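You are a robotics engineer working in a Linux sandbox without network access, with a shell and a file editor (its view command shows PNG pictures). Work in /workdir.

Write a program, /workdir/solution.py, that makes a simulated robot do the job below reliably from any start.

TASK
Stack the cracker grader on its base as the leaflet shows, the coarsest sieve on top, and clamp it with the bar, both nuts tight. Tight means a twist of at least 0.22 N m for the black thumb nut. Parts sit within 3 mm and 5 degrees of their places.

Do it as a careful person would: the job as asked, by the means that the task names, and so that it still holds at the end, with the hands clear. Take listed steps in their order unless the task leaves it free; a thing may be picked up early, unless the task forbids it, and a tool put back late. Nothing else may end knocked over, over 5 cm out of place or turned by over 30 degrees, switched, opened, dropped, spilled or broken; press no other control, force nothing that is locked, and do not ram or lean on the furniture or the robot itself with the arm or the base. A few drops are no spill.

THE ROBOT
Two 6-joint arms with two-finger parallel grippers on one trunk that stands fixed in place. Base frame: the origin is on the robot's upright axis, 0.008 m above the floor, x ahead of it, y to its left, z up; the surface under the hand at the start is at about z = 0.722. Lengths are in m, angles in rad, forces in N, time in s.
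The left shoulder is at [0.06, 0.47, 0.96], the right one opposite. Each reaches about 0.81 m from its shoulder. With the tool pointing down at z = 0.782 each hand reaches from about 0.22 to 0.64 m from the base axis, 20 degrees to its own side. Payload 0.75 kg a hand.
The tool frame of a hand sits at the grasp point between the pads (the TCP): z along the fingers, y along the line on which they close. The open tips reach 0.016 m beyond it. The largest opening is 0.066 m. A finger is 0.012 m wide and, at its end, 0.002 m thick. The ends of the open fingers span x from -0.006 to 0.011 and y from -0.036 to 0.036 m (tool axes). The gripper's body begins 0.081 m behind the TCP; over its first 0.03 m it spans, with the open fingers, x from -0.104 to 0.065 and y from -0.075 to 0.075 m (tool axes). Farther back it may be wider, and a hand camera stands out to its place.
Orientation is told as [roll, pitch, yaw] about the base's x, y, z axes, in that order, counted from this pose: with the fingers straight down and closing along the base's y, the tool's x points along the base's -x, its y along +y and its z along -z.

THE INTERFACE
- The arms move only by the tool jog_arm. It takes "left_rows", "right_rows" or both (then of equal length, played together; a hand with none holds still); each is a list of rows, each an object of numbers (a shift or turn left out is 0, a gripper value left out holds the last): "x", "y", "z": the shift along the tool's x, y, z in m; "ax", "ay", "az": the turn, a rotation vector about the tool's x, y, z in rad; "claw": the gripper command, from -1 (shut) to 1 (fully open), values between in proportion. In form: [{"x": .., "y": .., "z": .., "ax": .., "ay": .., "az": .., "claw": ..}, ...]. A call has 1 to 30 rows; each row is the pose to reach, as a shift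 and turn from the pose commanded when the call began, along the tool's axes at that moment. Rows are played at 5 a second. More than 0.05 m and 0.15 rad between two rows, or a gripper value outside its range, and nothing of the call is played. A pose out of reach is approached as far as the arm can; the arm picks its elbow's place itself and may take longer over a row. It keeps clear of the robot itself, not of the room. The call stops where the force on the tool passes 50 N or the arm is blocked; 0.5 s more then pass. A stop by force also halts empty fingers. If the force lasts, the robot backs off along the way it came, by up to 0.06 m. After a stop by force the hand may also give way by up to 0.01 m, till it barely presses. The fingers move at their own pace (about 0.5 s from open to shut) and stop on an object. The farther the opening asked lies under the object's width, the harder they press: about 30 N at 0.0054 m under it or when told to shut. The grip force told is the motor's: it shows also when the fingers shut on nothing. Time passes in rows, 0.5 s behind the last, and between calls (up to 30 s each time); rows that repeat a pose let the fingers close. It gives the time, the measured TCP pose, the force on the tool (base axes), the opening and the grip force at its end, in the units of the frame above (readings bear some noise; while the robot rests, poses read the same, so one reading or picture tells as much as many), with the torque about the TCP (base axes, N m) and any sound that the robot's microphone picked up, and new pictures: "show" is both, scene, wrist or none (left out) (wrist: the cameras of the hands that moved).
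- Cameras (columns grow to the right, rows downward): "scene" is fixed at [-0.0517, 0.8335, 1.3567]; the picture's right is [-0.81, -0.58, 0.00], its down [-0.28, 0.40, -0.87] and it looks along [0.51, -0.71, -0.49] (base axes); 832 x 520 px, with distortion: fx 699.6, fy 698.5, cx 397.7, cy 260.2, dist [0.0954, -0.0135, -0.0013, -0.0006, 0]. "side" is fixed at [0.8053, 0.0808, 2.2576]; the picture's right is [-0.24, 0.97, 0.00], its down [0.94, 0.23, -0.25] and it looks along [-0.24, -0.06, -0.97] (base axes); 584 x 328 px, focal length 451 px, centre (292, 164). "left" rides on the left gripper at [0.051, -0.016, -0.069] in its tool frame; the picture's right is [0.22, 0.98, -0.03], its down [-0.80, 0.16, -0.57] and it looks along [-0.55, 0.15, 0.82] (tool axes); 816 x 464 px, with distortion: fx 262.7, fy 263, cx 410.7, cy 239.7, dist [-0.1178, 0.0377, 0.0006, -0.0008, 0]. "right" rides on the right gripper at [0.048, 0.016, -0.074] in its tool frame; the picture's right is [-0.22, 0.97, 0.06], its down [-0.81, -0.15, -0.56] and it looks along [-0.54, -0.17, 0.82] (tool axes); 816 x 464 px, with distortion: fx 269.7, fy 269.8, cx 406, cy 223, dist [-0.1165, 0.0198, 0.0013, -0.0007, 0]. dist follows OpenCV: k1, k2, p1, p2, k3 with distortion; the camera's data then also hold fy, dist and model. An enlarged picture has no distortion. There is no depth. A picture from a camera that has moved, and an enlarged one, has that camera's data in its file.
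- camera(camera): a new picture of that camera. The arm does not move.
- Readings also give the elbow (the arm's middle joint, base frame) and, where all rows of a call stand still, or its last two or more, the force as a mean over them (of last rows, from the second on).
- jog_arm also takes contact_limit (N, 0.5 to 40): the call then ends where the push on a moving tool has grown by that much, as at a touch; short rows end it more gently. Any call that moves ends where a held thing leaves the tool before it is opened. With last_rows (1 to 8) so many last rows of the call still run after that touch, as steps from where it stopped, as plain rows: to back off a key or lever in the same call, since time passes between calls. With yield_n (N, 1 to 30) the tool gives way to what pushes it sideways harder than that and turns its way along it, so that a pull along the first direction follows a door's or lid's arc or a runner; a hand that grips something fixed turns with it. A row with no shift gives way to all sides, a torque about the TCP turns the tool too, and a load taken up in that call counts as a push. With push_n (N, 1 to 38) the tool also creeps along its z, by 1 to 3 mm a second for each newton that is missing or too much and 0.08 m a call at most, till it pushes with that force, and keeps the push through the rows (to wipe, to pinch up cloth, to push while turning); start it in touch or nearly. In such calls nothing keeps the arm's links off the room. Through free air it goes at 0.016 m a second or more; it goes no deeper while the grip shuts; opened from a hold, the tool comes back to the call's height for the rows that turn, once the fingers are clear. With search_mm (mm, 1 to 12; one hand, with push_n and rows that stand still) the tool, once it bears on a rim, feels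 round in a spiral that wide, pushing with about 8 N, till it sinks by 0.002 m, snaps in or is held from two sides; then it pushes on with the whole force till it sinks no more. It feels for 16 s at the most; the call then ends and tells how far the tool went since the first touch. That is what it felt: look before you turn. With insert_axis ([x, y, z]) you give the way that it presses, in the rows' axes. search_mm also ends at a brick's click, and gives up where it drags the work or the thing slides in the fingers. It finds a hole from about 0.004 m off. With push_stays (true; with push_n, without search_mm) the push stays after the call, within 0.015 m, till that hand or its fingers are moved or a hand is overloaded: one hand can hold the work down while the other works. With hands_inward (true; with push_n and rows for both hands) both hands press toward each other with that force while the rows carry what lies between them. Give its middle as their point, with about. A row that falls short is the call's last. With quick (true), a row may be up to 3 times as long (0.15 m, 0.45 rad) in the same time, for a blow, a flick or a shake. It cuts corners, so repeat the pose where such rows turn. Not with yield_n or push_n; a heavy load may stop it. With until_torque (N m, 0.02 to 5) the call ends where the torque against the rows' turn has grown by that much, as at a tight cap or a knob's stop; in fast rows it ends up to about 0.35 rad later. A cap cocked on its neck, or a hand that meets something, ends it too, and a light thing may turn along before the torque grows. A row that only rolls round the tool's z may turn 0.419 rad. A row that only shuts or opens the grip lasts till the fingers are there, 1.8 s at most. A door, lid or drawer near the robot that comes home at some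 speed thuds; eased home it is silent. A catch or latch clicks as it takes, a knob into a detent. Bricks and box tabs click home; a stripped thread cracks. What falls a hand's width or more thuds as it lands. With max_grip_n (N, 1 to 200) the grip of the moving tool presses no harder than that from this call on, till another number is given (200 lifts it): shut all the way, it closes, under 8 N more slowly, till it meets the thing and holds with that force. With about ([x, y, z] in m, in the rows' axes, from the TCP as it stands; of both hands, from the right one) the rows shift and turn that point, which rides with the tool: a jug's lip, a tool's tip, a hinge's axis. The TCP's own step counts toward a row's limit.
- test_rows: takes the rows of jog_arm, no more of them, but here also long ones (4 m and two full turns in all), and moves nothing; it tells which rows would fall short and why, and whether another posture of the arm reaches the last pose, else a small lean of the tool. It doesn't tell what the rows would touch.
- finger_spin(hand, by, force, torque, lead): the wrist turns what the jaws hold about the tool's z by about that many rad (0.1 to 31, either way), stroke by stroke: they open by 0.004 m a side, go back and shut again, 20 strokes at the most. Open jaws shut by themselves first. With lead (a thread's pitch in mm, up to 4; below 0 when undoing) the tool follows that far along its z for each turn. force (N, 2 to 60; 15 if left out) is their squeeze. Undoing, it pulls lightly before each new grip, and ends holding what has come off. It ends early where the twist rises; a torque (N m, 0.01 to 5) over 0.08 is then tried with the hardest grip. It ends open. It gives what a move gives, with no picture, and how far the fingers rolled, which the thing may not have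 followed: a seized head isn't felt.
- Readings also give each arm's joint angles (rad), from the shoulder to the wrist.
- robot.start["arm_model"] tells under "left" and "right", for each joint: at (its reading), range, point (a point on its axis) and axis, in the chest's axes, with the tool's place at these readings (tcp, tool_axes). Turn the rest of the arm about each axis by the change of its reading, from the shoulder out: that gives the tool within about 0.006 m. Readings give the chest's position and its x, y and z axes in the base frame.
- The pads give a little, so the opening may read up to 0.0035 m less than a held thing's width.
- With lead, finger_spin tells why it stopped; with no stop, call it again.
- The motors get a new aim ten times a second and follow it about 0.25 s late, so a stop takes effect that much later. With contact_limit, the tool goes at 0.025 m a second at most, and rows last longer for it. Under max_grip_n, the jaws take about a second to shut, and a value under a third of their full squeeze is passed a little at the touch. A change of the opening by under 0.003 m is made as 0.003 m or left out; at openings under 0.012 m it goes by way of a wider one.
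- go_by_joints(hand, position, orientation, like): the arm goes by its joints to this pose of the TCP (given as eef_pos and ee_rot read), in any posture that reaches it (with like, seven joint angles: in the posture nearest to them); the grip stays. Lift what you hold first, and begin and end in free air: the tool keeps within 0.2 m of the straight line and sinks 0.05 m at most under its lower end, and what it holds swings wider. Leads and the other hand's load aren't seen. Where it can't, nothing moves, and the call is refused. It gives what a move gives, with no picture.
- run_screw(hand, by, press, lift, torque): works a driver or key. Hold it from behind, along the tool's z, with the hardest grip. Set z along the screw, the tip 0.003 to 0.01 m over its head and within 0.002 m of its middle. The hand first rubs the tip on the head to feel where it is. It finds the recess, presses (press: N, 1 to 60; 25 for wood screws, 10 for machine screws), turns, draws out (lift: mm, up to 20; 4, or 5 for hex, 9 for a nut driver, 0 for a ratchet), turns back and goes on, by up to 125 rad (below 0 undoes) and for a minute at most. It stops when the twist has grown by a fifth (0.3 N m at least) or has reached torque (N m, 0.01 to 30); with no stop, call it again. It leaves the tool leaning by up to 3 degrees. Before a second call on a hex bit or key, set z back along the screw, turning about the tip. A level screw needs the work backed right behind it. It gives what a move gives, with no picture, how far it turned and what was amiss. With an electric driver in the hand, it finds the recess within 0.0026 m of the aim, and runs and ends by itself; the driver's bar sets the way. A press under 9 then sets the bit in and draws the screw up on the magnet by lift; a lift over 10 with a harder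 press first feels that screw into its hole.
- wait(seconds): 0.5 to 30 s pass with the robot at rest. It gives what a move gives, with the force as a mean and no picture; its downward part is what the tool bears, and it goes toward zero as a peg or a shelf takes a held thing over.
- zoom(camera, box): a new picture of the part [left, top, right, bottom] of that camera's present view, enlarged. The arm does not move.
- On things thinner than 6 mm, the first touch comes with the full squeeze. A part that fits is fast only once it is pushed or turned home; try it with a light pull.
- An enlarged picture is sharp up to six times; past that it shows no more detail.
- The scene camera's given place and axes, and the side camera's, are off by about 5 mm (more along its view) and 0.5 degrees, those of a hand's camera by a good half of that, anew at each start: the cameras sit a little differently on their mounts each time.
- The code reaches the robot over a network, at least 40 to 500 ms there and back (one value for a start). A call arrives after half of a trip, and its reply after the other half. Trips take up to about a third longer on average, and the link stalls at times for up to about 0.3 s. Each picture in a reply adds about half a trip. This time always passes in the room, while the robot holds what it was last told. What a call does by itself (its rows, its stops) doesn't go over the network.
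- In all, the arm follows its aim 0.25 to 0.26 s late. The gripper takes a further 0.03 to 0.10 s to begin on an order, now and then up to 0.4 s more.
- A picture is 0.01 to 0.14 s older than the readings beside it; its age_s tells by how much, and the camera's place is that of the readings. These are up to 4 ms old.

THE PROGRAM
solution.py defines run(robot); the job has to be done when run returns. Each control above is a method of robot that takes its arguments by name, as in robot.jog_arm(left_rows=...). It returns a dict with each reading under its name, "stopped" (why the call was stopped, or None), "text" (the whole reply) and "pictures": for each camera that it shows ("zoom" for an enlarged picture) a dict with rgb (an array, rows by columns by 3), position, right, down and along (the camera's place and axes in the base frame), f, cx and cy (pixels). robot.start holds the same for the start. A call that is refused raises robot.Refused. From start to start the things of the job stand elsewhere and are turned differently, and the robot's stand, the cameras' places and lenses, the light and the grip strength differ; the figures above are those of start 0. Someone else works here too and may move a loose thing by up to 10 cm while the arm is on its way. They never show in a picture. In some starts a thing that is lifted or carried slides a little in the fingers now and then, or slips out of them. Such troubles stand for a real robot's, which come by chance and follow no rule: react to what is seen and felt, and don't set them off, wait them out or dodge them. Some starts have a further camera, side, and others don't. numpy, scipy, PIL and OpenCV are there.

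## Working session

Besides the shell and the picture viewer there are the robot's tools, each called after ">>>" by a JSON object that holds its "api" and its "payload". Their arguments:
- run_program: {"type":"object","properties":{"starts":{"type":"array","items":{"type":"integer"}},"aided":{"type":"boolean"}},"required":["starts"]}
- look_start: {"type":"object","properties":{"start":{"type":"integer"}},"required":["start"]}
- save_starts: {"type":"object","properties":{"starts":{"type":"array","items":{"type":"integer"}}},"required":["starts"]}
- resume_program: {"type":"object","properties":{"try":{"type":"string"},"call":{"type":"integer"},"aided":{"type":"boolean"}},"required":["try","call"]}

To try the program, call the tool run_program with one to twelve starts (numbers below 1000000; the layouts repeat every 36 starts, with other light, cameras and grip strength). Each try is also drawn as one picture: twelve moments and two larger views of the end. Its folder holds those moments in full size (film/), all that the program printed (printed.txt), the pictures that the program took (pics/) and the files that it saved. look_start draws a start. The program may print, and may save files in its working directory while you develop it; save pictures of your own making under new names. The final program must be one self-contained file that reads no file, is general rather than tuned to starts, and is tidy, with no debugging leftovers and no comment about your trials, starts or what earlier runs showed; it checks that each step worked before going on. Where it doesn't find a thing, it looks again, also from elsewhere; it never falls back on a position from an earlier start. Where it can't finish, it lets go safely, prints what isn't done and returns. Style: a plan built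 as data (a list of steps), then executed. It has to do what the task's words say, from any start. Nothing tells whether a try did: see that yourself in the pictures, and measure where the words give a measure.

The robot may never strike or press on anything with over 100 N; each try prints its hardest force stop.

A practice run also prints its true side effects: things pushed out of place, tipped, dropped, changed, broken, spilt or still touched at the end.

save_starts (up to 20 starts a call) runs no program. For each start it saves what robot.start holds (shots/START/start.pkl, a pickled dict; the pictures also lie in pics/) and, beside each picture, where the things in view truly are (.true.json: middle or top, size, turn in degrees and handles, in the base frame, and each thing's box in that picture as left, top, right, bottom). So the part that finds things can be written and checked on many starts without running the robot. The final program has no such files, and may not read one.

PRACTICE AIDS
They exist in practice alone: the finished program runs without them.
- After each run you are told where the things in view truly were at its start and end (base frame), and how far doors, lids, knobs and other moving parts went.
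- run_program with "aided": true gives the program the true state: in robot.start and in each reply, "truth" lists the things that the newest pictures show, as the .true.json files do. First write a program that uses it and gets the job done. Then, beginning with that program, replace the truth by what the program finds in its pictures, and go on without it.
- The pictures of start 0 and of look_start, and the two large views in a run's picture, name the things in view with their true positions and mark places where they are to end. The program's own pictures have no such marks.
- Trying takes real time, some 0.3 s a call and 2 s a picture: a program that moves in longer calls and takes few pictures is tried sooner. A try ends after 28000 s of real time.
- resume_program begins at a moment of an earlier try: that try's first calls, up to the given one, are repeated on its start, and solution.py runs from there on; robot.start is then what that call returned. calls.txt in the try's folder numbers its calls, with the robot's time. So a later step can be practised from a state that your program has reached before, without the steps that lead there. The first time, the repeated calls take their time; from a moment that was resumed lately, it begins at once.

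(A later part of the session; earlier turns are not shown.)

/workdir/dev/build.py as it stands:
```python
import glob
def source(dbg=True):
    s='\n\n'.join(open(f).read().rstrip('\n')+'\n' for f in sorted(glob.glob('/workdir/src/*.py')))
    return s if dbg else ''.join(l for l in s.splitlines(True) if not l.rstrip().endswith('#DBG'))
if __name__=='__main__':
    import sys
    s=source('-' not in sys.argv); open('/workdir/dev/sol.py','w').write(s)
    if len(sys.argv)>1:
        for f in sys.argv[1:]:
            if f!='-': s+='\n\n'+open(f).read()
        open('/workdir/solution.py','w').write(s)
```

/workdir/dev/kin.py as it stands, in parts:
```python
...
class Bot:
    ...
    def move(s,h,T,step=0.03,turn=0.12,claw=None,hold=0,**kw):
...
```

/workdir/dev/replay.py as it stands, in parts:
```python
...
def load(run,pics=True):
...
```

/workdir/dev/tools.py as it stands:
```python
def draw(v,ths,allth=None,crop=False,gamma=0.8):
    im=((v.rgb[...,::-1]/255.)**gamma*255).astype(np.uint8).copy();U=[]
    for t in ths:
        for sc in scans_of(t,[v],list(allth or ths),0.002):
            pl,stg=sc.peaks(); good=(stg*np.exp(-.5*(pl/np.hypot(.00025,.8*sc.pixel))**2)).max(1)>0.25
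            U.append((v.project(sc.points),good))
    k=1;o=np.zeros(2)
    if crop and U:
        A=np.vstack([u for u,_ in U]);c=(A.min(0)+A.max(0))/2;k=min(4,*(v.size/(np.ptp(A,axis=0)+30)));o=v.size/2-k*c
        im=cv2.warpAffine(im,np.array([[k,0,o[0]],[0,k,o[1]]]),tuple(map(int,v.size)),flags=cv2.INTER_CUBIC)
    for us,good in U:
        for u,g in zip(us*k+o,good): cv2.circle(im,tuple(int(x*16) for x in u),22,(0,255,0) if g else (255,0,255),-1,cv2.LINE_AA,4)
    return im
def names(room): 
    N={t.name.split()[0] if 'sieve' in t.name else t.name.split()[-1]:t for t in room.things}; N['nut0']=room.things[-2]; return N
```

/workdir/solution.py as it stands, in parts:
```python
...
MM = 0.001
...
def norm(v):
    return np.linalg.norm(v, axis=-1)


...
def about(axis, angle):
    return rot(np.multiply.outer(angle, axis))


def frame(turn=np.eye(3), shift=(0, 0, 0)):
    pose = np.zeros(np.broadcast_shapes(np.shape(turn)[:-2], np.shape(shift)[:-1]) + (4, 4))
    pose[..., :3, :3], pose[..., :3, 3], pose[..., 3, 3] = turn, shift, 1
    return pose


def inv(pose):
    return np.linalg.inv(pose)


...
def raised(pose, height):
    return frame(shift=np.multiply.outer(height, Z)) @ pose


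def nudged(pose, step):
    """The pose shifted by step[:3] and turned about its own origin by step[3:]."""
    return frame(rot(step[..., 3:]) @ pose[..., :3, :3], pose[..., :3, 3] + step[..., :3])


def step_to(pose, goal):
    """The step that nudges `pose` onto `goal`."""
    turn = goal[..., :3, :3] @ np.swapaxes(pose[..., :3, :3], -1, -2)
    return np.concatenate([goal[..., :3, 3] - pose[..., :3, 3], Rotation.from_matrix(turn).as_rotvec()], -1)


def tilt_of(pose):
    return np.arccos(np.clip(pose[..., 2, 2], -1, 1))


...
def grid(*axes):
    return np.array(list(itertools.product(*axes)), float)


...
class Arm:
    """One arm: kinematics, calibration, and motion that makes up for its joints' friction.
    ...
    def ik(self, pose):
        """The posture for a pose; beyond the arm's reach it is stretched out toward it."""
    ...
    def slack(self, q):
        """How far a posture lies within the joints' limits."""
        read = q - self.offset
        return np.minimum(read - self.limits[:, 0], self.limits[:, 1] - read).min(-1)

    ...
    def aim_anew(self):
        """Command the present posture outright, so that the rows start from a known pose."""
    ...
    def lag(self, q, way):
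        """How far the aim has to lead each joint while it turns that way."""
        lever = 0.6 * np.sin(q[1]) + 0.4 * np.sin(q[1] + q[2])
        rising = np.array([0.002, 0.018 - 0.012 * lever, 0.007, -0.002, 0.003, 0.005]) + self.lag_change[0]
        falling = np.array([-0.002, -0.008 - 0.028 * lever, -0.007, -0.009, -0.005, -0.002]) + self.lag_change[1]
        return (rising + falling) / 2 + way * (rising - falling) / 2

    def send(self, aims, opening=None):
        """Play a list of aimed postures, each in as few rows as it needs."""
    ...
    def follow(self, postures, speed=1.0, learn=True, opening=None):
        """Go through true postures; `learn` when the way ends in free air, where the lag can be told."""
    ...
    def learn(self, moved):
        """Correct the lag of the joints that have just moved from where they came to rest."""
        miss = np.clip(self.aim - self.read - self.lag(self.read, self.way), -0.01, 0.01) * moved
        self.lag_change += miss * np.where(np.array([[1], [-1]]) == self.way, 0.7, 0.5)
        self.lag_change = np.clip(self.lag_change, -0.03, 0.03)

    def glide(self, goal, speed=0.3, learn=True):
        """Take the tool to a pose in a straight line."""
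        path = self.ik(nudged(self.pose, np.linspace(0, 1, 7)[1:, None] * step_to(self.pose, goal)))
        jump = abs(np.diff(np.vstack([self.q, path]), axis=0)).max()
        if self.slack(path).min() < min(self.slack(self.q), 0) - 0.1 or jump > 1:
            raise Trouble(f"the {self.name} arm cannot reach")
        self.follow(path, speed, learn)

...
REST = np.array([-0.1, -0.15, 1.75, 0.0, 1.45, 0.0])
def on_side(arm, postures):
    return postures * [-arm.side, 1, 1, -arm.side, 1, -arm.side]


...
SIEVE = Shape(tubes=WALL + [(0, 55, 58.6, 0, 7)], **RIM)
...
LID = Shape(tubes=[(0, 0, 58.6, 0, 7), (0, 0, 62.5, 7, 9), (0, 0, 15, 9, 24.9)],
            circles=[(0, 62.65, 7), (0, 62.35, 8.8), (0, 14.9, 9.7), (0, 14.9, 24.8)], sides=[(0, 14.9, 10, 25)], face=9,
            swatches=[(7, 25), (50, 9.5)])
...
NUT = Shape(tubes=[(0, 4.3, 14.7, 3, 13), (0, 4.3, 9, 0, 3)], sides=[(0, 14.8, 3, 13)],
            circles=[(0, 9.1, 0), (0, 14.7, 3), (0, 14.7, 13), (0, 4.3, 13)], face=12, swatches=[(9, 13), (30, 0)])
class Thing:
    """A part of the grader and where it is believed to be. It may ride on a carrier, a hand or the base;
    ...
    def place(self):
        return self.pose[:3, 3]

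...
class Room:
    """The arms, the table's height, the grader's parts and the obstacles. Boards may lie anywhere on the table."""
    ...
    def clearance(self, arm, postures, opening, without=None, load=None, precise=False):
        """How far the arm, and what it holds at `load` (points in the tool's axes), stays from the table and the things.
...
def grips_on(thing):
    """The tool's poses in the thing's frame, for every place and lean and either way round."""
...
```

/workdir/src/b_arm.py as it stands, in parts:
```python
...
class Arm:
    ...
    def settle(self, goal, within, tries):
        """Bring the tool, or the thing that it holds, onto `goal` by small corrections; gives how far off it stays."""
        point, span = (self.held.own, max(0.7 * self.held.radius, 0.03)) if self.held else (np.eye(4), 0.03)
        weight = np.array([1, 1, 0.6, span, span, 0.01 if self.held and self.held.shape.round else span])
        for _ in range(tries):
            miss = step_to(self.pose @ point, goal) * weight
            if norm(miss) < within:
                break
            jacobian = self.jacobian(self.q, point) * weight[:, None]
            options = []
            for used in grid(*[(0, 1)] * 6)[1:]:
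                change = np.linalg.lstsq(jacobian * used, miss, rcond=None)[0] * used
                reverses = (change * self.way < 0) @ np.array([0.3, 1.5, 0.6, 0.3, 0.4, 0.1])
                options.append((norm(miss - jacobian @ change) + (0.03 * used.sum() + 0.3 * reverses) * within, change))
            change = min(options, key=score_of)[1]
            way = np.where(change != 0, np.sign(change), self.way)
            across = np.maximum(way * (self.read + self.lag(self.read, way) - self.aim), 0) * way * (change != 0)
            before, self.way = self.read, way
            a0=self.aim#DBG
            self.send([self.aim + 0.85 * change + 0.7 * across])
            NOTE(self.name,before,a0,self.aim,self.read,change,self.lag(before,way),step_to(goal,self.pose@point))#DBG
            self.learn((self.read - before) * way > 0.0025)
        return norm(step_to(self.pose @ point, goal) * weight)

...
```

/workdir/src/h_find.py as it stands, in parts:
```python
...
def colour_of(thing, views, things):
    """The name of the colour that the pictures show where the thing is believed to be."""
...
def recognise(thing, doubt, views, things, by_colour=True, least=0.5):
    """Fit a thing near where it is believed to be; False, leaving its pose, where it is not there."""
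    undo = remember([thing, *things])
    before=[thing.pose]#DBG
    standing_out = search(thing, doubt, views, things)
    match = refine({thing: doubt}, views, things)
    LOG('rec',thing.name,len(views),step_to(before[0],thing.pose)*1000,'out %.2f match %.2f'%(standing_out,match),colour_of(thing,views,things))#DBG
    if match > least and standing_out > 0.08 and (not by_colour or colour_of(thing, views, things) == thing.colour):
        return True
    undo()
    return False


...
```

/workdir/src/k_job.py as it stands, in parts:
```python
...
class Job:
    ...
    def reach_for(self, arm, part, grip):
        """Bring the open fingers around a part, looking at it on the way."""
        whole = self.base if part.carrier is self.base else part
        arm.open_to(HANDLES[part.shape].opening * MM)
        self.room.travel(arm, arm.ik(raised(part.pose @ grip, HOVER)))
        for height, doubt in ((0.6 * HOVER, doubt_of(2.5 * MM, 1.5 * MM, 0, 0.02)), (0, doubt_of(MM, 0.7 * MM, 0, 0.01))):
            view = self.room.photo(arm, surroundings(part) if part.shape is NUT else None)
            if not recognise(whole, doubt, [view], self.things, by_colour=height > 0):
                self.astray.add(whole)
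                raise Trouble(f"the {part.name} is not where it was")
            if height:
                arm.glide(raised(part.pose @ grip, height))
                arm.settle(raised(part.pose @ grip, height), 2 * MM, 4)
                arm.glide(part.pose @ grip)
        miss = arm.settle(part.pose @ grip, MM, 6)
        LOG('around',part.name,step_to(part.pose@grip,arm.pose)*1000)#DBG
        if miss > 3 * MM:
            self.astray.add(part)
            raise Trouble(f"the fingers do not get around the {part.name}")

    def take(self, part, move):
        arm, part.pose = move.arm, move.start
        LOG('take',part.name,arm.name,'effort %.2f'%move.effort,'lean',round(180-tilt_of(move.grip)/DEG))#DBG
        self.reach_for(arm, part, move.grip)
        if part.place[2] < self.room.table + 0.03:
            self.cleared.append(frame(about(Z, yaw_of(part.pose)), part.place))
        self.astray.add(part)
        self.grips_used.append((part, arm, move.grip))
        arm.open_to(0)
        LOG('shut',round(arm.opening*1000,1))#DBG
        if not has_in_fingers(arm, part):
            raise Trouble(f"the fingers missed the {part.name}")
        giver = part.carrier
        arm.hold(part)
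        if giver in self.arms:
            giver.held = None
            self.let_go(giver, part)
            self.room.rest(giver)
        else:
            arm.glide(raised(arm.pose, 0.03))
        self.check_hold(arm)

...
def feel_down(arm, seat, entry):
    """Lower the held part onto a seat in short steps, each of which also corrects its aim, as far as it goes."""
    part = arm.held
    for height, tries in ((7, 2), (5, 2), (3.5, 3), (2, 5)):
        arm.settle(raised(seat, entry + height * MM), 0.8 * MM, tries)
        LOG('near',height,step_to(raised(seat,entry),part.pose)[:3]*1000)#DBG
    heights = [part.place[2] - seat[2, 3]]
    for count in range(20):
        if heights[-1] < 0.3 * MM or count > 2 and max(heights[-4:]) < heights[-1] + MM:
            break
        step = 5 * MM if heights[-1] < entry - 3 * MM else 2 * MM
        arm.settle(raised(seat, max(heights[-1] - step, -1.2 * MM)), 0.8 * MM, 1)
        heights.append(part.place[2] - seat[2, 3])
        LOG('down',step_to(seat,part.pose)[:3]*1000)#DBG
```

```bash
cd /workdir && cat > dev/exp3.py <<'E'
def LOG(*a): pass
def NOTE(*a): pass
def settle2(self, goal, within, tries, kap=0.35, gain=1.0, acr=0.7, rev=0.3, kr=1.0):
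        point, span = (self.held.own, max(0.7 * self.held.radius, 0.03)) if self.held else (np.eye(4), 0.03)
        weight = np.array([1, 1, 0.6, span, span, 0.01 if self.held and self.held.shape.round else span])
        for _ in range(tries):
            miss = step_to(self.pose @ point, goal) * weight
            if norm(miss) < within:
                break
            jacobian = self.jacobian(self.q, point) * weight[:, None]
            options = []
            for used in grid(*[(0, 1)] * 6)[1:]:
                square = (jacobian * used).T @ (jacobian * used)
                change = np.linalg.solve(square + kap**2 * np.diag(np.diag(square) + 1e-12), miss @ jacobian * used)
                reverses = (change * self.way < 0) @ np.array([0.3, 1.5, 0.6, 0.3, 0.4, 0.1])
                options.append((np.hypot(norm(miss - jacobian @ change), kap*norm((jacobian*change).ravel())) + (0.03 * used.sum() + rev * reverses) * within, change))
            change = min(options, key=score_of)[1]
            way = np.where(change != 0, np.sign(change), self.way)
            across = np.maximum(way * (self.read + self.lag(self.read, way) - self.aim), 0) * way * (change != 0)
            before, self.way = self.read, way
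            self.send([self.aim + gain * change + acr * across])
            self.learn((self.read - before) * way > 0.0025)
def stepwise(arm, seat, entry, st):
    part = arm.held
    for height, tries in ((7, 2), (5, 2), (3.5, 3), (2, 5)):
        st(arm, raised(seat, entry + height * MM), 0.8 * MM, tries)
    for count in range(12):
        h = part.place[2] - seat[2, 3]
        if h < entry-1*MM: break
        st(arm, raised(seat, h - 2*MM), 0.8 * MM, 1)
def glides(arm, seat, entry, st, speed=0.3):
    part=arm.held; bias=np.zeros(6)
    def down(h):
        arm.glide(nudged(raised(seat,entry+14*MM),-bias)@inv(part.own),speed,False)
        arm.glide(nudged(raised(seat,entry+h),-bias)@inv(part.own),speed,False)
        return step_to(raised(seat,entry+h),part.pose)
    for k in range(5):
        e=down(3*MM); bias=bias+e*(0.9 if k==0 else 0.6)
        if norm(e[:2])<0.6*MM and k: break
    down(-1.5*MM)
def glides2(arm, seat, entry, st):
    part=arm.held; bias=np.zeros(6)
    for k in range(6):
        arm.glide(nudged(raised(seat,entry+12*MM),-bias)@inv(part.own),.3,False)
        arm.glide(nudged(raised(seat,entry+2*MM),-bias)@inv(part.own),.3,False)
        e=step_to(raised(seat,entry+2*MM),part.pose); bias=bias+e*(0.9 if k==0 else 0.6)
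        if norm(e[:2])<0.6*MM: break
    for count in range(12):
        h = part.place[2] - seat[2, 3]
        if h < entry-1*MM: break
        st(arm, raised(seat, min(h - 2*MM,entry-2*MM)), 0.8 * MM, 1)
from functools import partial
LAWS={'A':(stepwise,Arm.settle),'B':(stepwise,partial(settle2,kap=.25,gain=.95)),'C':(stepwise,partial(settle2,kap=.12,gain=.85,acr=.85,rev=.15)),'F':(glides,None),'G':(glides2,partial(settle2,kap=.12,gain=.9))}
@harness
def run(robot):
    arms=[Arm(robot,n) for n in('left','right')]; room=Room(arms,0.93); rnd=np.random.default_rng(1); out=[]
    for arm in arms:
        arm.aim_anew(); arm.follow([arm.q + [0, -0.15, 0, 0, 0.1, 0], on_side(arm, REST)])
    for arm in arms:
        trace=[]; tk=arm.take
        def take(reply,arm=arm,tk=tk):
            tk(reply)
            if arm.held: trace.append(arm.held.pose)
        arm.take=take
        for trial in range(NT):
            part=Thing('x',[LID,NUT,SIEVE][trial%3]); g=grips_on(part); g=g[np.pi-tilt_of(g)<.7]
            while True:
                grip=g[rnd.integers(len(g))]; seat=frame(about(Z,rnd.uniform(0,7)),[rnd.uniform(.35,.55),rnd.uniform(-.08,.15)*arm.side,1.0]); q=arm.ik(raised(seat,.03)@grip)
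                if arm.slack(q)>.12 and abs(q[3])<.6 and abs(q[5])<2.3 and room.clearance(arm,q,.066)>.03: break
            part.own,part.carrier=inv(grip),arm; arm.held=part
            far=q+rnd.normal(size=6)*[.06,0,.06,.1,.1,.1]+[0,-.1,0,0,0,0]; off=rnd.normal(size=6)*[1.2*MM,1.2*MM,1*MM,.012,.012,0]
            for name,(law,st) in LAWS.items():
                try:
                    arm.follow([far,q]); arm.glide(raised(nudged(seat,off),16*MM)@grip)
                    del trace[:]; law(arm,seat,7*MM,st)
                    out.append((name,arm.name,trial,q,np.array([step_to(raised(seat,7*MM),p) for p in trace])*1000))
                except Trouble as e: print(name,e)
            arm.held=None
            _pk.dump(out,open('out.pkl','wb'))
        arm.follow([on_side(arm, REST)])
NT=6
E
python3 dev/build.py dev/rec.py dev/tools.py dev/exp3.py; python3 -m py_compile solution.py
cat > dev/t33.py <<'E'
import pickle,glob,sys,numpy as np
np.set_printoptions(precision=2,suppress=True)
R={}
for f in sorted(glob.glob(f'/workdir/runs/{sys.argv[1]}_*/out.pkl')):
    for name,arm,trial,q,t in pickle.load(open(f,'rb')):
        k=np.argmax(t[:,2]<0) if (t[:,2]<0).any() else len(t)-1
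        w=np.clip(t[k-1,2]/(t[k-1,2]-t[k,2]+1e-9),0,1) if name!='F' else 1
        p=t[k-1]*(1-w)+t[k]*w
        R.setdefault(name,[]).append((np.hypot(*p[:2]),np.hypot(*t[k,:2]),np.hypot(*t[-1,:2]),np.hypot(*p[3:5]),len(t),t[-1,2],t[-1,2]>0))
for n,r in R.items():
    r=np.array(r); print(n,len(r),'cross',np.percentile(r[:,0],[50,80,95]),'after',np.percentile(r[:,1],[50,80,95]),'end',np.percentile(r[:,2],[50,80,95]),'tilt',np.percentile(r[:,3],[50,95]),'n %.1f'%r[:,4].mean(),'z',np.percentile(r[:,5],[5,50]),'stall',r[:,6].mean().round(2))
E
```

```text
(no output)
```

>>> {"api": "run_program", "payload": {"starts": [1456,1649,1340,256], "aided": true}}

```text
start 1456: the program ran to its end; ended at 880 s after 669 calls; force stops 0; side effects: none; picture: runs/034_start1456/film.png
truly, at the start (base frame, m): grader base middle [0.517, -0.003, 0.823], turned -98.0 degrees; crumb pan middle [0.598, -0.433, 0.746], turned -52.0 degrees; medium sieve middle [0.384, 0.193, 0.746], turned -23.0 degrees; fine sieve middle [0.559, 0.371, 0.746], turned -124.0 degrees; coarse sieve middle [0.548, -0.255, 0.746], turned 122.0 degrees; grader lid middle [0.389, 0.368, 0.742], turned -147.0 degrees; clamp bar middle [0.367, -0.301, 0.735], turned -88.0 degrees; black thumb nut middle [0.354, -0.144, 0.728], turned -21.0 degrees; black thumb nut middle [0.449, -0.366, 0.735], turned -120.0 degrees; grader parts board middle [0.479, -0.317, 0.725], turned -87.0 degrees; grader parts board middle [0.483, 0.276, 0.725], turned -94.0 degrees
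truly, at the end (base frame, m): grader base middle [0.517, -0.003, 0.823], turned -98.0 degrees; crumb pan middle [0.598, -0.433, 0.746], turned -52.0 degrees; medium sieve middle [0.384, 0.193, 0.746], turned -23.0 degrees; fine sieve middle [0.559, 0.371, 0.746], turned -124.0 degrees; coarse sieve middle [0.548, -0.255, 0.746], turned 122.0 degrees; grader lid middle [0.389, 0.368, 0.742], turned -147.0 degrees; clamp bar middle [0.367, -0.301, 0.735], turned -88.0 degrees; black thumb nut middle [0.354, -0.144, 0.728], turned -21.0 degrees; black thumb nut middle [0.449, -0.366, 0.735], turned -120.0 degrees; brown mailer left front ear middle [0.378, -0.621, 0.723], turned to -0.0 degrees (shut 90.0, open 0.0); brown mailer left inner wall middle [0.455, -0.547, 0.723], turned to 0.0 degrees (shut 90.0, open 0.0); brown mailer left wall top middle [0.459, -0.576, 0.723], turned to 0.0 degrees (shut 90.0, open 0.0); brown mailer left outer wall middle [0.464, -0.605, 0.723], turned to 0.0 degrees (shut 90.0, open 0.0); grader parts board middle [0.479, -0.317, 0.725], turned -87.0 degrees; brown mailer left back ear middle [0.55, -0.595, 0.723], turned to 0.0 degrees (shut 90.0, open 0.0); brown mailer front wall middle [0.396, -0.742, 0.723], turned to 0.0 degrees (shut 90.0, open 0.0)
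truly, parts that move: brown mailer left front ear turns from 90 (shut) to 0 (open) degrees: -0 at the start, -0 to -0 on the way, -0 at the end; brown mailer left inner wall turns from 90 (shut) to 0 (open) degrees: 0 at the start, 0 to 0 on the way, 0 at the end; brown mailer left wall top turns from 90 (shut) to 0 (open) degrees: 0 at the start, 0 to 0 on the way, 0 at the end; brown mailer left outer wall turns from 90 (shut) to 0 (open) degrees: 0 at the start, 0 to 0 on the way, 0 at the end; brown mailer left back ear turns from 90 (shut) to 0 (open) degrees: 0 at the start, 0 to 0 on the way, 0 at the end; brown mailer front wall turns from 90 (shut) to 0 (open) degrees: 0 at the start, 0 to 0 on the way, 0 at the end

start 1649: the program ran to its end; ended at 723 s after 636 calls; force stops 0; side effects: none; picture: runs/034_start1649/film.png
truly, at the start (base frame, m): grader base middle [0.346, 0.036, 0.837], turned 91.0 degrees; crumb pan middle [0.477, 0.454, 0.758], turned -87.0 degrees; medium sieve middle [0.299, 0.268, 0.758], turned 38.0 degrees; fine sieve middle [0.514, -0.144, 0.758], turned 151.0 degrees; coarse sieve middle [0.574, -0.34, 0.758], turned -14.0 degrees; grader lid middle [0.287, 0.414, 0.754], turned -97.0 degrees; clamp bar middle [0.37, -0.255, 0.747], turned 98.0 degrees; black thumb nut middle [0.393, -0.138, 0.747], turned 151.0 degrees; black thumb nut middle [0.427, -0.313, 0.747], turned -122.0 degrees; grader parts board middle [0.473, -0.233, 0.737], turned -80.0 degrees; brown mailer left inner wall middle [0.452, -0.449, 0.734], turned to 0.0 degrees (shut 90.0, open 0.0); brown mailer left front ear middle [0.353, -0.489, 0.734], turned to -0.0 degrees (shut 90.0, open 0.0); brown mailer left wall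 top middle [0.445, -0.478, 0.734], turned to 0.0 degrees (shut 90.0, open 0.0); brown mailer left outer wall middle [0.438, -0.507, 0.734], turned to 0.0 degrees (shut 90.0, open 0.0); grader parts board middle [0.356, 0.348, 0.737], turned -84.0 degrees; grader leaflet middle [0.721, 0.212, 0.866], turned -87.0 degrees
truly, at the end (base frame, m): grader base middle [0.346, 0.036, 0.837], turned 91.0 degrees; crumb pan middle [0.477, 0.454, 0.758], turned -87.0 degrees; medium sieve middle [0.299, 0.268, 0.758], turned 38.0 degrees; fine sieve middle [0.514, -0.144, 0.758], turned 151.0 degrees; coarse sieve middle [0.574, -0.34, 0.758], turned -14.0 degrees; grader lid middle [0.287, 0.414, 0.754], turned -97.0 degrees; clamp bar middle [0.37, -0.255, 0.747], turned 98.0 degrees; black thumb nut middle [0.393, -0.138, 0.747], turned 151.0 degrees; black thumb nut middle [0.427, -0.313, 0.747], turned -122.0 degrees; brown mailer left front ear middle [0.353, -0.489, 0.734], turned to -0.0 degrees (shut 90.0, open 0.0); brown mailer left outer wall middle [0.438, -0.507, 0.734], turned to 0.0 degrees (shut 90.0, open 0.0); brown mailer front wall middle [0.322, -0.607, 0.734], turned to 0.0 degrees (shut 90.0, open 0.0); brown mailer left wall top middle [0.445, -0.478, 0.734], turned to 0.0 degrees (shut 90.0, open 0.0); brown mailer left inner wall middle [0.452, -0.449, 0.734], turned to 0.0 degrees (shut 90.0, open 0.0); grader parts board middle [0.356, 0.348, 0.737], turned -84.0 degrees; brown mailer middle [0.407, -0.628, 0.734], turned -104.0 degrees
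truly, parts that move: brown mailer left inner wall turns from 90 (shut) to 0 (open) degrees: 0 at the start, 0 to 0 on the way, 0 at the end; brown mailer left front ear turns from 90 (shut) to 0 (open) degrees: -0 at the start, -0 to -0 on the way, -0 at the end; brown mailer left wall top turns from 90 (shut) to 0 (open) degrees: 0 at the start, 0 to 0 on the way, 0 at the end; brown mailer left outer wall turns from 90 (shut) to 0 (open) degrees: 0 at the start, 0 to 0 on the way, 0 at the end; brown mailer front wall turns from 90 (shut) to 0 (open) degrees: 0 at the start, 0 to 0 on the way, 0 at the end; brown mailer left back ear turns from 90 (shut) to 0 (open) degrees: 0 at the start, 0 to 0 on the way, 0 at the end

start 1340: the program ran to its end; ended at 755 s after 661 calls; force stops 0; side effects: none; picture: runs/034_start1340/film.png
truly, at the start (base frame, m): grader base middle [0.447, 0.014, 0.827], turned -79.0 degrees; crumb pan middle [0.492, 0.267, 0.755], turned 56.0 degrees; fine sieve middle [0.365, 0.38, 0.755], turned 127.0 degrees; medium sieve middle [0.609, -0.371, 0.755], turned 106.0 degrees; coarse sieve middle [0.501, 0.433, 0.755], turned -117.0 degrees; grader lid middle [0.556, -0.21, 0.751], turned -93.0 degrees; clamp bar middle [0.37, -0.247, 0.744], turned -77.0 degrees; black thumb nut middle [0.323, -0.302, 0.737], turned -86.0 degrees; black thumb nut middle [0.451, -0.32, 0.745], turned -107.0 degrees; grader parts board middle [0.443, 0.329, 0.735], turned -83.0 degrees; grader parts board middle [0.478, -0.249, 0.735], turned -84.0 degrees
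truly, at the end (base frame, m): grader base middle [0.447, 0.014, 0.827], turned -79.0 degrees; crumb pan middle [0.492, 0.267, 0.755], turned 56.0 degrees; fine sieve middle [0.365, 0.38, 0.755], turned 127.0 degrees; medium sieve middle [0.609, -0.371, 0.755], turned 106.0 degrees; coarse sieve middle [0.501, 0.433, 0.755], turned -117.0 degrees; grader lid middle [0.556, -0.21, 0.751], turned -93.0 degrees; clamp bar middle [0.37, -0.247, 0.744], turned -77.0 degrees; black thumb nut middle [0.323, -0.302, 0.737], turned -86.0 degrees; black thumb nut middle [0.451, -0.32, 0.745], turned -107.0 degrees; brown mailer left front ear middle [0.433, -0.511, 0.732], turned to -0.0 degrees (shut 90.0, open 0.0); brown mailer front wall middle [0.4, -0.629, 0.732], turned to 0.0 degrees (shut 90.0, open 0.0); brown mailer left outer wall middle [0.518, -0.531, 0.732], turned to 0.0 degrees (shut 90.0, open 0.0); brown mailer left wall top middle [0.526, -0.503, 0.732], turned to 0.0 degrees (shut 90.0, open 0.0); brown mailer left inner wall middle [0.533, -0.474, 0.732], turned to 0.0 degrees (shut 90.0, open 0.0); grader parts board middle [0.443, 0.329, 0.735], turned -83.0 degrees; brown mailer middle [0.485, -0.652, 0.732], turned -105.0 degrees
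truly, parts that move: brown mailer left front ear turns from 90 (shut) to 0 (open) degrees: -0 at the start, -0 to -0 on the way, -0 at the end; brown mailer front wall turns from 90 (shut) to 0 (open) degrees: 0 at the start, 0 to 0 on the way, 0 at the end; brown mailer left outer wall turns from 90 (shut) to 0 (open) degrees: 0 at the start, 0 to 0 on the way, 0 at the end; brown mailer left wall top turns from 90 (shut) to 0 (open) degrees: 0 at the start, 0 to 0 on the way, 0 at the end; brown mailer left inner wall turns from 90 (shut) to 0 (open) degrees: 0 at the start, 0 to 0 on the way, 0 at the end; brown mailer right front ear turns from 90 (shut) to 0 (open) degrees: -0 at the start, -0 to -0 on the way, -0 at the end

start 256: the program ran to its end; ended at 815 s after 700 calls; force stops 0; side effects: none; picture: runs/034_start256/film.png
truly, at the start (base frame, m): grader base middle [0.51, -0.051, 0.829], turned -122.0 degrees; crumb pan middle [0.587, -0.415, 0.752], turned -27.0 degrees; medium sieve middle [0.365, 0.335, 0.754], turned -52.0 degrees; fine sieve middle [0.579, 0.326, 0.751], turned 80.0 degrees; coarse sieve middle [0.362, 0.146, 0.754], turned 125.0 degrees; grader lid middle [0.527, -0.253, 0.749], turned 132.0 degrees; clamp bar middle [0.347, -0.307, 0.742], turned 89.0 degrees; black thumb nut middle [0.354, -0.149, 0.735], turned -151.0 degrees; black thumb nut middle [0.43, -0.385, 0.743], turned -81.0 degrees; grader parts board middle [0.418, 0.243, 0.732], turned -90.0 degrees; grader parts board middle [0.442, -0.334, 0.732], turned -98.0 degrees
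truly, at the end (base frame, m): grader base middle [0.51, -0.051, 0.829], turned -122.0 degrees; crumb pan middle [0.587, -0.415, 0.752], turned -27.0 degrees; medium sieve middle [0.365, 0.335, 0.754], turned -52.0 degrees; fine sieve middle [0.579, 0.326, 0.751], turned 80.0 degrees; coarse sieve middle [0.362, 0.146, 0.754], turned 125.0 degrees; grader lid middle [0.527, -0.253, 0.749], turned 132.0 degrees; clamp bar middle [0.347, -0.307, 0.742], turned 89.0 degrees; black thumb nut middle [0.354, -0.149, 0.735], turned -151.0 degrees; black thumb nut middle [0.43, -0.385, 0.743], turned -81.0 degrees; brown mailer left inner wall middle [0.33, -0.592, 0.73], turned to 0.0 degrees (shut 90.0, open 0.0); brown mailer left wall top middle [0.334, -0.621, 0.73], turned to 0.0 degrees (shut 90.0, open 0.0); brown mailer left outer wall middle [0.338, -0.651, 0.73], turned to 0.0 degrees (shut 90.0, open 0.0); brown mailer left back ear middle [0.424, -0.642, 0.73], turned to 0.0 degrees (shut 90.0, open 0.0); brown mailer left front ear middle [0.252, -0.665, 0.73], turned to -0.0 degrees (shut 90.0, open 0.0); grader parts board middle [0.442, -0.334, 0.732], turned -98.0 degrees; brown mailer left lid wing middle [0.515, -0.645, 0.73], turned to 0.0 degrees (shut 90.0, open 0.0)
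truly, parts that move: brown mailer left inner wall turns from 90 (shut) to 0 (open) degrees: 0 at the start, 0 to 0 on the way, 0 at the end; brown mailer left wall top turns from 90 (shut) to 0 (open) degrees: 0 at the start, 0 to 0 on the way, 0 at the end; brown mailer left outer wall turns from 90 (shut) to 0 (open) degrees: 0 at the start, 0 to 0 on the way, 0 at the end; brown mailer left back ear turns from 90 (shut) to 0 (open) degrees: 0 at the start, 0 to 0 on the way, 0 at the end; brown mailer left front ear turns from 90 (shut) to 0 (open) degrees: -0 at the start, -0 to -0 on the way, -0 at the end; brown mailer left lid wing turns from 90 (shut) to 0 (open) degrees: 0 at the start, 0 to 0 on the way, 0 at the end
```

```bash
cd /workdir; tail -n 3 runs/034*/log.txt; python3 dev/t33.py 034
```

```text
==> runs/034_start1340/log.txt <==
real time 336.6914095878601 cpu 3.093460869

==> runs/034_start1456/log.txt <==
real time 373.6550061702728 cpu 3.151803988

==> runs/034_start1649/log.txt <==
real time 320.75307989120483 cpu 3.116096779

==> runs/034_start256/log.txt <==
real time 355.87254548072815 cpu 3.311472318
A 48 cross [0.39 0.75 1.02] after [0.55 0.86 1.32] end [0.67 0.93 1.08] tilt [ 6.18 14.35] n 10.1 z [-6.11 -2.19] stall 0.0
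B 48 cross [0.4  0.88 1.06] after [0.64 0.99 1.35] end [0.62 1.   1.26] tilt [ 8.24 21.52] n 11.2 z [-4.49 -1.75] stall 0.0
C 48 cross [0.43 0.64 0.86] after [0.46 0.81 1.13] end [0.5  0.76 1.18] tilt [ 4.96 12.63] n 9.7 z [-3.25 -2.  ] stall 0.0
F 48 cross [0.57 0.96 1.38] after [0.57 0.96 1.38] end [0.57 0.96 1.38] tilt [3.45 7.78] n 8.2 z [-2.75 -1.44] stall 0.08
G 48 cross [0.44 0.65 0.95] after [0.49 0.88 1.08] end [0.43 0.88 1.15] tilt [3.26 7.67] n 5.7 z [-3.95 -2.07] stall 0.0
```

```bash
cd /workdir && python3 - <<'E'
p='dev/exp3.py'; s=open(p).read()
i=s.index("LAWS={"); j=s.index("\n",i)
s=s[:i]+"""LAWS={'A':(stepwise,Arm.settle),'C':(stepwise,partial(settle2,kap=.12,gain=.85,acr=.85,rev=.15)),'D':(stepwise,partial(settle2,kap=.12,gain=.85,acr=1,rev=.05)),'E':(stepwise,partial(settle2,kap=.12,gain=.7,acr=.9,rev=.1)),'G':(glides2,partial(settle2,kap=.12,gain=.85,acr=.85,rev=.15))}"""+s[j:]
s=s.replace("NT=6","NT=15").replace("if arm.slack(q)>.12 and","if q[2]<1.15 and arm.slack(q)>.12 and").replace("default_rng(1)","default_rng(int(robot.start['left_eef_pos'][0]*1e4))")
open(p,'w').write(s)
E
python3 dev/build.py dev/rec.py dev/tools.py dev/exp3.py; python3 -m py_compile solution.py
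```

```text
(no output)
```

>>> {"api": "run_program", "payload": {"starts": [1456,256], "aided": true}}

```text
start 1456: the program ran to its end; ended at 2271 s after 1797 calls; force stops 0; side effects: none; picture: runs/035_start1456/film.png
truly, at the start (base frame, m): grader base middle [0.517, -0.003, 0.823], turned -98.0 degrees; crumb pan middle [0.598, -0.433, 0.746], turned -52.0 degrees; medium sieve middle [0.384, 0.193, 0.746], turned -23.0 degrees; fine sieve middle [0.559, 0.371, 0.746], turned -124.0 degrees; coarse sieve middle [0.548, -0.255, 0.746], turned 122.0 degrees; grader lid middle [0.389, 0.368, 0.742], turned -147.0 degrees; clamp bar middle [0.367, -0.301, 0.735], turned -88.0 degrees; black thumb nut middle [0.354, -0.144, 0.728], turned -21.0 degrees; black thumb nut middle [0.449, -0.366, 0.735], turned -120.0 degrees; grader parts board middle [0.479, -0.317, 0.725], turned -87.0 degrees; grader parts board middle [0.483, 0.276, 0.725], turned -94.0 degrees
truly, at the end (base frame, m): grader base middle [0.517, -0.003, 0.823], turned -98.0 degrees; crumb pan middle [0.598, -0.433, 0.746], turned -52.0 degrees; medium sieve middle [0.384, 0.193, 0.746], turned -23.0 degrees; fine sieve middle [0.559, 0.371, 0.746], turned -124.0 degrees; coarse sieve middle [0.548, -0.255, 0.746], turned 122.0 degrees; grader lid middle [0.389, 0.368, 0.742], turned -147.0 degrees; clamp bar middle [0.367, -0.301, 0.735], turned -88.0 degrees; black thumb nut middle [0.354, -0.144, 0.728], turned -21.0 degrees; black thumb nut middle [0.449, -0.366, 0.735], turned -120.0 degrees; brown mailer left front ear middle [0.378, -0.621, 0.723], turned to -0.0 degrees (shut 90.0, open 0.0); brown mailer left inner wall middle [0.455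, -0.547, 0.723], turned to 0.0 degrees (shut 90.0, open 0.0); brown mailer left wall top middle [0.459, -0.576, 0.723], turned to 0.0 degrees (shut 90.0, open 0.0); brown mailer left outer wall middle [0.464, -0.605, 0.723], turned to 0.0 degrees (shut 90.0, open 0.0); grader parts board middle [0.479, -0.317, 0.725], turned -87.0 degrees; brown mailer left back ear middle [0.55, -0.595, 0.723], turned to 0.0 degrees (shut 90.0, open 0.0); brown mailer front wall middle [0.396, -0.742, 0.723], turned to 0.0 degrees (shut 90.0, open 0.0)
truly, parts that move: brown mailer left front ear turns from 90 (shut) to 0 (open) degrees: -0 at the start, -0 to -0 on the way, -0 at the end; brown mailer left inner wall turns from 90 (shut) to 0 (open) degrees: 0 at the start, 0 to 0 on the way, 0 at the end; brown mailer left wall top turns from 90 (shut) to 0 (open) degrees: 0 at the start, 0 to 0 on the way, 0 at the end; brown mailer left outer wall turns from 90 (shut) to 0 (open) degrees: 0 at the start, 0 to 0 on the way, 0 at the end; brown mailer left back ear turns from 90 (shut) to 0 (open) degrees: 0 at the start, 0 to 0 on the way, 0 at the end; brown mailer front wall turns from 90 (shut) to 0 (open) degrees: 0 at the start, 0 to 0 on the way, 0 at the end

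start 256: the program ran to its end; ended at 2060 s after 1831 calls; force stops 0; side effects: none; picture: runs/035_start256/film.png
truly, at the start (base frame, m): grader base middle [0.51, -0.051, 0.829], turned -122.0 degrees; crumb pan middle [0.587, -0.415, 0.752], turned -27.0 degrees; medium sieve middle [0.365, 0.335, 0.754], turned -52.0 degrees; fine sieve middle [0.579, 0.326, 0.751], turned 80.0 degrees; coarse sieve middle [0.362, 0.146, 0.754], turned 125.0 degrees; grader lid middle [0.527, -0.253, 0.749], turned 132.0 degrees; clamp bar middle [0.347, -0.307, 0.742], turned 89.0 degrees; black thumb nut middle [0.354, -0.149, 0.735], turned -151.0 degrees; black thumb nut middle [0.43, -0.385, 0.743], turned -81.0 degrees; grader parts board middle [0.418, 0.243, 0.732], turned -90.0 degrees; grader parts board middle [0.442, -0.334, 0.732], turned -98.0 degrees
truly, at the end (base frame, m): grader base middle [0.51, -0.051, 0.829], turned -122.0 degrees; crumb pan middle [0.587, -0.415, 0.752], turned -27.0 degrees; medium sieve middle [0.365, 0.335, 0.754], turned -52.0 degrees; fine sieve middle [0.579, 0.326, 0.751], turned 80.0 degrees; coarse sieve middle [0.362, 0.146, 0.754], turned 125.0 degrees; grader lid middle [0.527, -0.253, 0.749], turned 132.0 degrees; clamp bar middle [0.347, -0.307, 0.742], turned 89.0 degrees; black thumb nut middle [0.354, -0.149, 0.735], turned -151.0 degrees; black thumb nut middle [0.43, -0.385, 0.743], turned -81.0 degrees; brown mailer left inner wall middle [0.33, -0.592, 0.73], turned to 0.0 degrees (shut 90.0, open 0.0); brown mailer left wall top middle [0.334, -0.621, 0.73], turned to 0.0 degrees (shut 90.0, open 0.0); brown mailer left outer wall middle [0.338, -0.651, 0.73], turned to 0.0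 degrees (shut 90.0, open 0.0); brown mailer left back ear middle [0.424, -0.642, 0.73], turned to 0.0 degrees (shut 90.0, open 0.0); brown mailer left front ear middle [0.252, -0.665, 0.73], turned to -0.0 degrees (shut 90.0, open 0.0); grader parts board middle [0.442, -0.334, 0.732], turned -98.0 degrees; brown mailer left lid wing middle [0.515, -0.645, 0.73], turned to 0.0 degrees (shut 90.0, open 0.0)
truly, parts that move: brown mailer left inner wall turns from 90 (shut) to 0 (open) degrees: 0 at the start, 0 to 0 on the way, 0 at the end; brown mailer left wall top turns from 90 (shut) to 0 (open) degrees: 0 at the start, 0 to 0 on the way, 0 at the end; brown mailer left outer wall turns from 90 (shut) to 0 (open) degrees: 0 at the start, 0 to 0 on the way, 0 at the end; brown mailer left back ear turns from 90 (shut) to 0 (open) degrees: 0 at the start, 0 to 0 on the way, 0 at the end; brown mailer left front ear turns from 90 (shut) to 0 (open) degrees: -0 at the start, -0 to -0 on the way, -0 at the end; brown mailer left lid wing turns from 90 (shut) to 0 (open) degrees: 0 at the start, 0 to 0 on the way, 0 at the end
```

```bash
cd /workdir; ls runs | tail -3; tail -qn 3 runs/035*/log.txt; python3 dev/t33.py 035
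```

```text
034_start256
035_start1456
035_start256
real time 949.2773156166077 cpu 7.685063921
real time 882.6152894496918 cpu 7.849070235
A 60 cross [0.51 0.73 1.32] after [0.58 0.95 1.63] end [0.47 0.74 1.25] tilt [ 5.28 20.48] n 9.9 z [-4.32 -1.89] stall 0.0
C 60 cross [0.4  0.68 1.17] after [0.51 0.72 1.25] end [0.46 0.77 1.2 ] tilt [ 5.88 16.05] n 10.5 z [-3.69 -1.95] stall 0.0
D 60 cross [0.39 0.73 1.11] after [0.53 0.91 1.43] end [0.44 0.91 1.34] tilt [ 5.83 14.33] n 10.3 z [-4.   -1.96] stall 0.0
E 60 cross [0.4  0.66 0.99] after [0.47 0.73 1.29] end [0.48 0.83 1.42] tilt [ 6.69 17.62] n 11.5 z [-4.05 -1.9 ] stall 0.0
G 60 cross [0.48 0.9  1.23] after [0.54 1.08 1.31] end [0.48 0.78 1.13] tilt [3.56 7.27] n 7.6 z [-3.94 -2.04] stall 0.0
```

```bash
cd /workdir && python3 - <<'E'
p='src/b_arm.py'; s=open(p).read()
a='''                change = np.linalg.lstsq(jacobian * used, miss, rcond=None)[0] * used
                reverses = (change * self.way < 0) @ np.array([0.3, 1.5, 0.6, 0.3, 0.4, 0.1])
                options.append((norm(miss - jacobian @ change) + (0.03 * used.sum() + 0.3 * reverses) * within, change))
'''
b='''                square = jacobian.T @ jacobian * np.outer(used, used) + np.diag(scatter ** 2)
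                change = np.linalg.solve(square, miss @ jacobian * used)
                reverses = (change * self.way < 0) @ np.array([0.3, 1.5, 0.6, 0.3, 0.4, 0.1])
                left = np.hypot(norm(miss - jacobian @ change), norm(scatter * change))
                options.append((left + (0.03 * used.sum() + 0.15 * reverses) * within, change))
'''
assert a in s; s=s.replace(a,b)
s=s.replace('''            options = []
            for used in''','''            options, scatter = [], 0.12 * norm(jacobian.T)
            for used in''')
s=s.replace("self.send([self.aim + 0.85 * change + 0.7 * across])","self.send([self.aim + 0.85 * (change + across)])")
s=s.replace('''        """Bring the tool, or the thing that it holds, onto `goal` by small corrections; gives how far off it stays."""''','''        """Bring the tool, or the thing that it holds, onto `goal` by small corrections; gives how far off it stays.

        The joints stick and slip, so each correction turns few of them, and rather not backward.
        """''')
open(p,'w').write(s)
p='src/h_find.py'; s=open(p).read()
a='''    if match > least and standing_out > 0.08 and (not by_colour or colour_of(thing, views, things) == thing.colour):
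'''
b='''    by_colour = by_colour and not (match > 0.8 and standing_out > 0.25)
    if match > least and standing_out > 0.08 and (not by_colour or colour_of(thing, views, things) == thing.colour):
'''
assert a in s; s=s.replace(a,b)
s=s.replace('''    """Fit a thing near where it is believed to be; False, leaving its pose, where it is not there."""''','''    """Fit a thing near where it is believed to be; False, leaving its pose, where it is not there.

    Glare can hide its colour, so that counts only where its edges leave a doubt.
    """''')
open(p,'w').write(s)
p='src/k_job.py'; s=open(p).read()
s=s.replace('''        self.reach_for(arm, part, move.grip)
        if part''','''        self.grips_used.append((part, arm, move.grip))
        self.reach_for(arm, part, move.grip)
        if part''').replace('''        self.astray.add(part)
        self.grips_used.append((part, arm, move.grip))
''','''        self.astray.add(part)
''')
a='''    for count in range(20):
        if heights[-1] < 0.3 * MM or count > 2 and max(heights[-4:]) < heights[-1] + MM:
            break
'''
b='''    for count in range(24):
        patience = 3 if heights[-1] < entry + MM else 5
        if heights[-1] < 0.3 * MM or count >= patience and np.ptp(heights[-1 - patience:]) < MM:
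            break
'''
assert a in s; s=s.replace(a,b)
open(p,'w').write(s)
E
dev/lg 033_start1497 | awk '/STEP 11/,/DONE/' | grep -E "swing|twist|creep|wrench|STEP|tight|rec base 3|nudge" | grep -v -E "open (4|3[5-9])" | cut -c1-150 | sed -E 's/T\(([0-9-]+ [0-9-]+) [0-9]+ (y[-0-9]+) t[0-9]+[^)]*\)/(\1 \2)/g; s/^ ([0-9]+) [0-9]+ /\1 /; s/swing //' | awk '{k=$(NF-2) $(NF-1) $NF; if(k!=p) print; p=k}' | head -70
```

```text
STEP 11 start the first nut 420 675 cpu 111
457 wrench right sweep 70 lean 29 left 41.0
458 1.22 left 39.7 open 28.5 T 0.17 [1.9 -0.3 1.1] Fz -3.8 (476 1 y-134) (397 -28 y-160)
460 1.22 left 38.5 open 29.1 T 0.20 [1.3 -1.7 -3.5] Fz 1.1 (476 0 y156) (397 -29 y-160)
462 0.70 left 37.8 open 29.5 T 0.06 [0.8 -1.3 -1.7] Fz -0.4 (475 -1 y116) (396 -29 y-160)
STEP 12 tighten the first nut 467 769 cpu 115
477 wrench left sweep 70 lean 30 left 36.7
478 1.22 left 35.5 open 28.5 T 0.19 [-1.2 -0.4 2.1] Fz -0.8 (475 -1 y45) (396 -29 y-160)
480 1.22 left 34.3 open 29.5 T 0.21 [-0.6 -0. -2.3] Fz -0.4 (476 -2 y-25) (396 -30 y-161)
485 1.22 left 31.8 open 28.8 T 0.22 [-0.9 1.1 -2. ] Fz -0.9 (476 -1 y-165) (396 -29 y-161)
487 1.22 left 30.6 open 29.5 T 0.21 [-0.5 0.1 -1.7] Fz -0.2 (476 -2 y124) (397 -30 y-161)
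489 1.22 left 29.4 open 29.5 T 0.25 [-0.8 -0.2 -1.3] Fz -2.3 (476 -1 y54) (397 -29 y-161)
497 creep [0.81 -0.12 0. ] drift [0.2 -0.03 0. ] sweep 70
498 1.22 left 24.5 open 28.8 T 0.22 [-0.03 0.59 -0.71] Fz -1.6 (477 -3 y132) (398 -30 y-161)
500 1.22 left 23.3 open 29.5 T 0.21 [0.2 0.8 -1.7] Fz -0.9 (478 -2 y62) (398 -29 y-161)
505 1.22 left 20.8 open 28.8 T 0.22 [0.07 -0.07 -0.59] Fz -1.3 (478 -3 y-79) (398 -30 y-162)
507 1.22 left 19.6 open 29.5 T 0.20 [0.12 0.57 -0.01] Fz -1.9 (478 -2 y-149) (398 -29 y-161)
511 1.22 left 17.2 open 29.1 T 0.23 [0.3 0.8 -1. ] Fz 0.1 (478 -2 y70) (398 -29 y-162)
515 1.22 left 14.7 open 29.1 T 0.21 [0.1 0.6 -1.5] Fz -2.5 (479 -2 y-71) (399 -29 y-162)
517 creep [1.5 -1.3 0. ] drift [0.59 -0.35 0. ] sweep 70
518 1.22 left 13.5 open 29.1 T 0.25 [0.2 1.2 -0.6] Fz -0.9 (480 -4 y-141) (400 -29 y-162)
520 1.22 left 12.3 open 29.5 T 0.24 [-0.7 1.5 -1. ] Fz -5.8 (479 -2 y148) (399 -29 y-162)
525 1.22 left 9.9 open 29.1 T 0.14 [-0.4 -0.15 -0.05] Fz -0.1 (480 -4 y7) (400 -29 y-162)
533 1.22 left 5.0 open 29.5 T 0.25 [0.46 0.63 -0.48] Fz -3.2 (481 -4 y86) (401 -29 y-162)
535 0.96 left 4.0 open 28.8 T 0.25 [0.3 1. -0.5] Fz -1.2 (481 -4 y31) (400 -29 y-162)
539 twist 0.08
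541 creep [1.8 -1.4 0. ] drift [1. -0.7 0. ] sweep 70
542 0.22 left 3.6 open 28.5 T 0.07 [-1.3 1.8 -0.1] Fz 9.8 (481 -4 y5) (401 -29 y-163)
544 0.67 left 3.1 open 28.5 T 0.18 [-1. 1.6 -0.4] Fz 9.3 (481 -4 y-20) (401 -30 y-163)
549 0.22 left 2.4 open 28.8 T 0.06 [-0.6 1.7 0.9] Fz 10.3 (480 -3 y-59) (400 -28 y-162)
557 0.45 left 1.1 open 28.8 T 0.00 [-1. 1.8 0.1] Fz 10.9 (479 -2 y-136) (399 -28 y-162)
563 creep [-1.5 1.6 0. ] drift [0.25 0.13 0. ] sweep 70
564 0.22 left 0.2 open 28.8 T 0.06 [-0.7 2.1 -0.9] Fz 10.5 (478 0 y171) (398 -27 y-161)
566 0.67 left -0.3 open 28.8 T 0.14 [-0.4 0.9 -1.7] Fz 9.9 (479 -1 y145) (399 -27 y-162)
570 twist 0.20
571 1.06 left -0.6 open 28.8 T 0.55 [-1.1 -1.2 0.4] Fz 8.8 (479 -1 y123) (399 -27 y-162)
574 twist 0.42
575 1.16 left -0.7 open 28.8 T 0.59 [-0.1 -1.1 1.8] Fz 7.4 (480 -1 y118) (399 -24 y-164)
578 twist 0.41
586 rec base 3 [-0.4 4.2 -0.8 2.6 -2.7 -29.9] out 0.21 match 0.92 pale
591 tightened 0.42 gap 0.12 left -0.7 (480 -1 y118) (399 -24 y-164)
STEP 13 start the second nut 591 1106 cpu 123
627 wrench right sweep 280 lean 8 left 33.1
629 3.14 left 30.0 open 28.5 T 0.09 [-1.6 2.3 1.2] Fz 5.6 (319 -44 y93) (400 -22 y-165)
STEP 14 tighten the second nut 638 1229 cpu 130
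648 wrench right sweep 280 lean 0 left 38.2
650 4.89 left 33.3 open 29.1 T 0.07 [-0.4 -0.8 -2.6] Fz -4.1 (319 -45 y175) (400 -23 y-165)
654 4.89 left 28.4 open 29.5 T 0.07 [-0.4 -0.7 -2.3] Fz 0.5 (319 -44 y-105) (400 -22 y-165)
663 4.89 left 18.7 open 28.8 T 0.04 [-0.72 -0.29 -0.44] Fz 0.5 (318 -45 y57) (399 -23 y-165)
667 4.89 left 13.8 open 29.5 T 0.04 [-0.6 1.2 0.1] Fz 0.8 (318 -44 y138) (399 -22 y-165)
681 twist 0.09
682 0.45 left 3.6 open 28.8 T 0.10 [1.8 -0.8 0.1] Fz 9.1 (318 -44 y-85) (399 -22 y-165)
686 1.34 left 2.7 open 28.8 T 0.14 [0.22 0.21 0.4 ] Fz 6.3 (318 -42 y-136) (400 -21 y-165)
693 2.91 left 1.1 open 28.8 T 0.09 [-2.5 1.1 0.4] Fz 0.8 (318 -43 y135) (399 -21 y-165)
698 twist 0.14
699 3.58 left 0.4 open 28.8 T 0.42 [0.14 0.11 0.3 ] Fz 8.1 (318 -44 y99) (399 -24 y-166)
702 twist 0.32
703 3.71 left 0.3 open 28.5 T 0.44 [-0.7 -0.1 1. ] Fz 7.5 (316 -43 y93) (399 -31 y-172)
706 twist 0.37
717 rec base 3 [0.5 -4.9 -1.1 -0.9 -6.2 -91.6] out 0.15 match 0.69 pale
721 tightened 0.37 gap 0.12 left 0.3 (316 -44 y93) (399 -31 y-172)
STEP 15 see that the layers stand in line 721 1525 cpu 138
```

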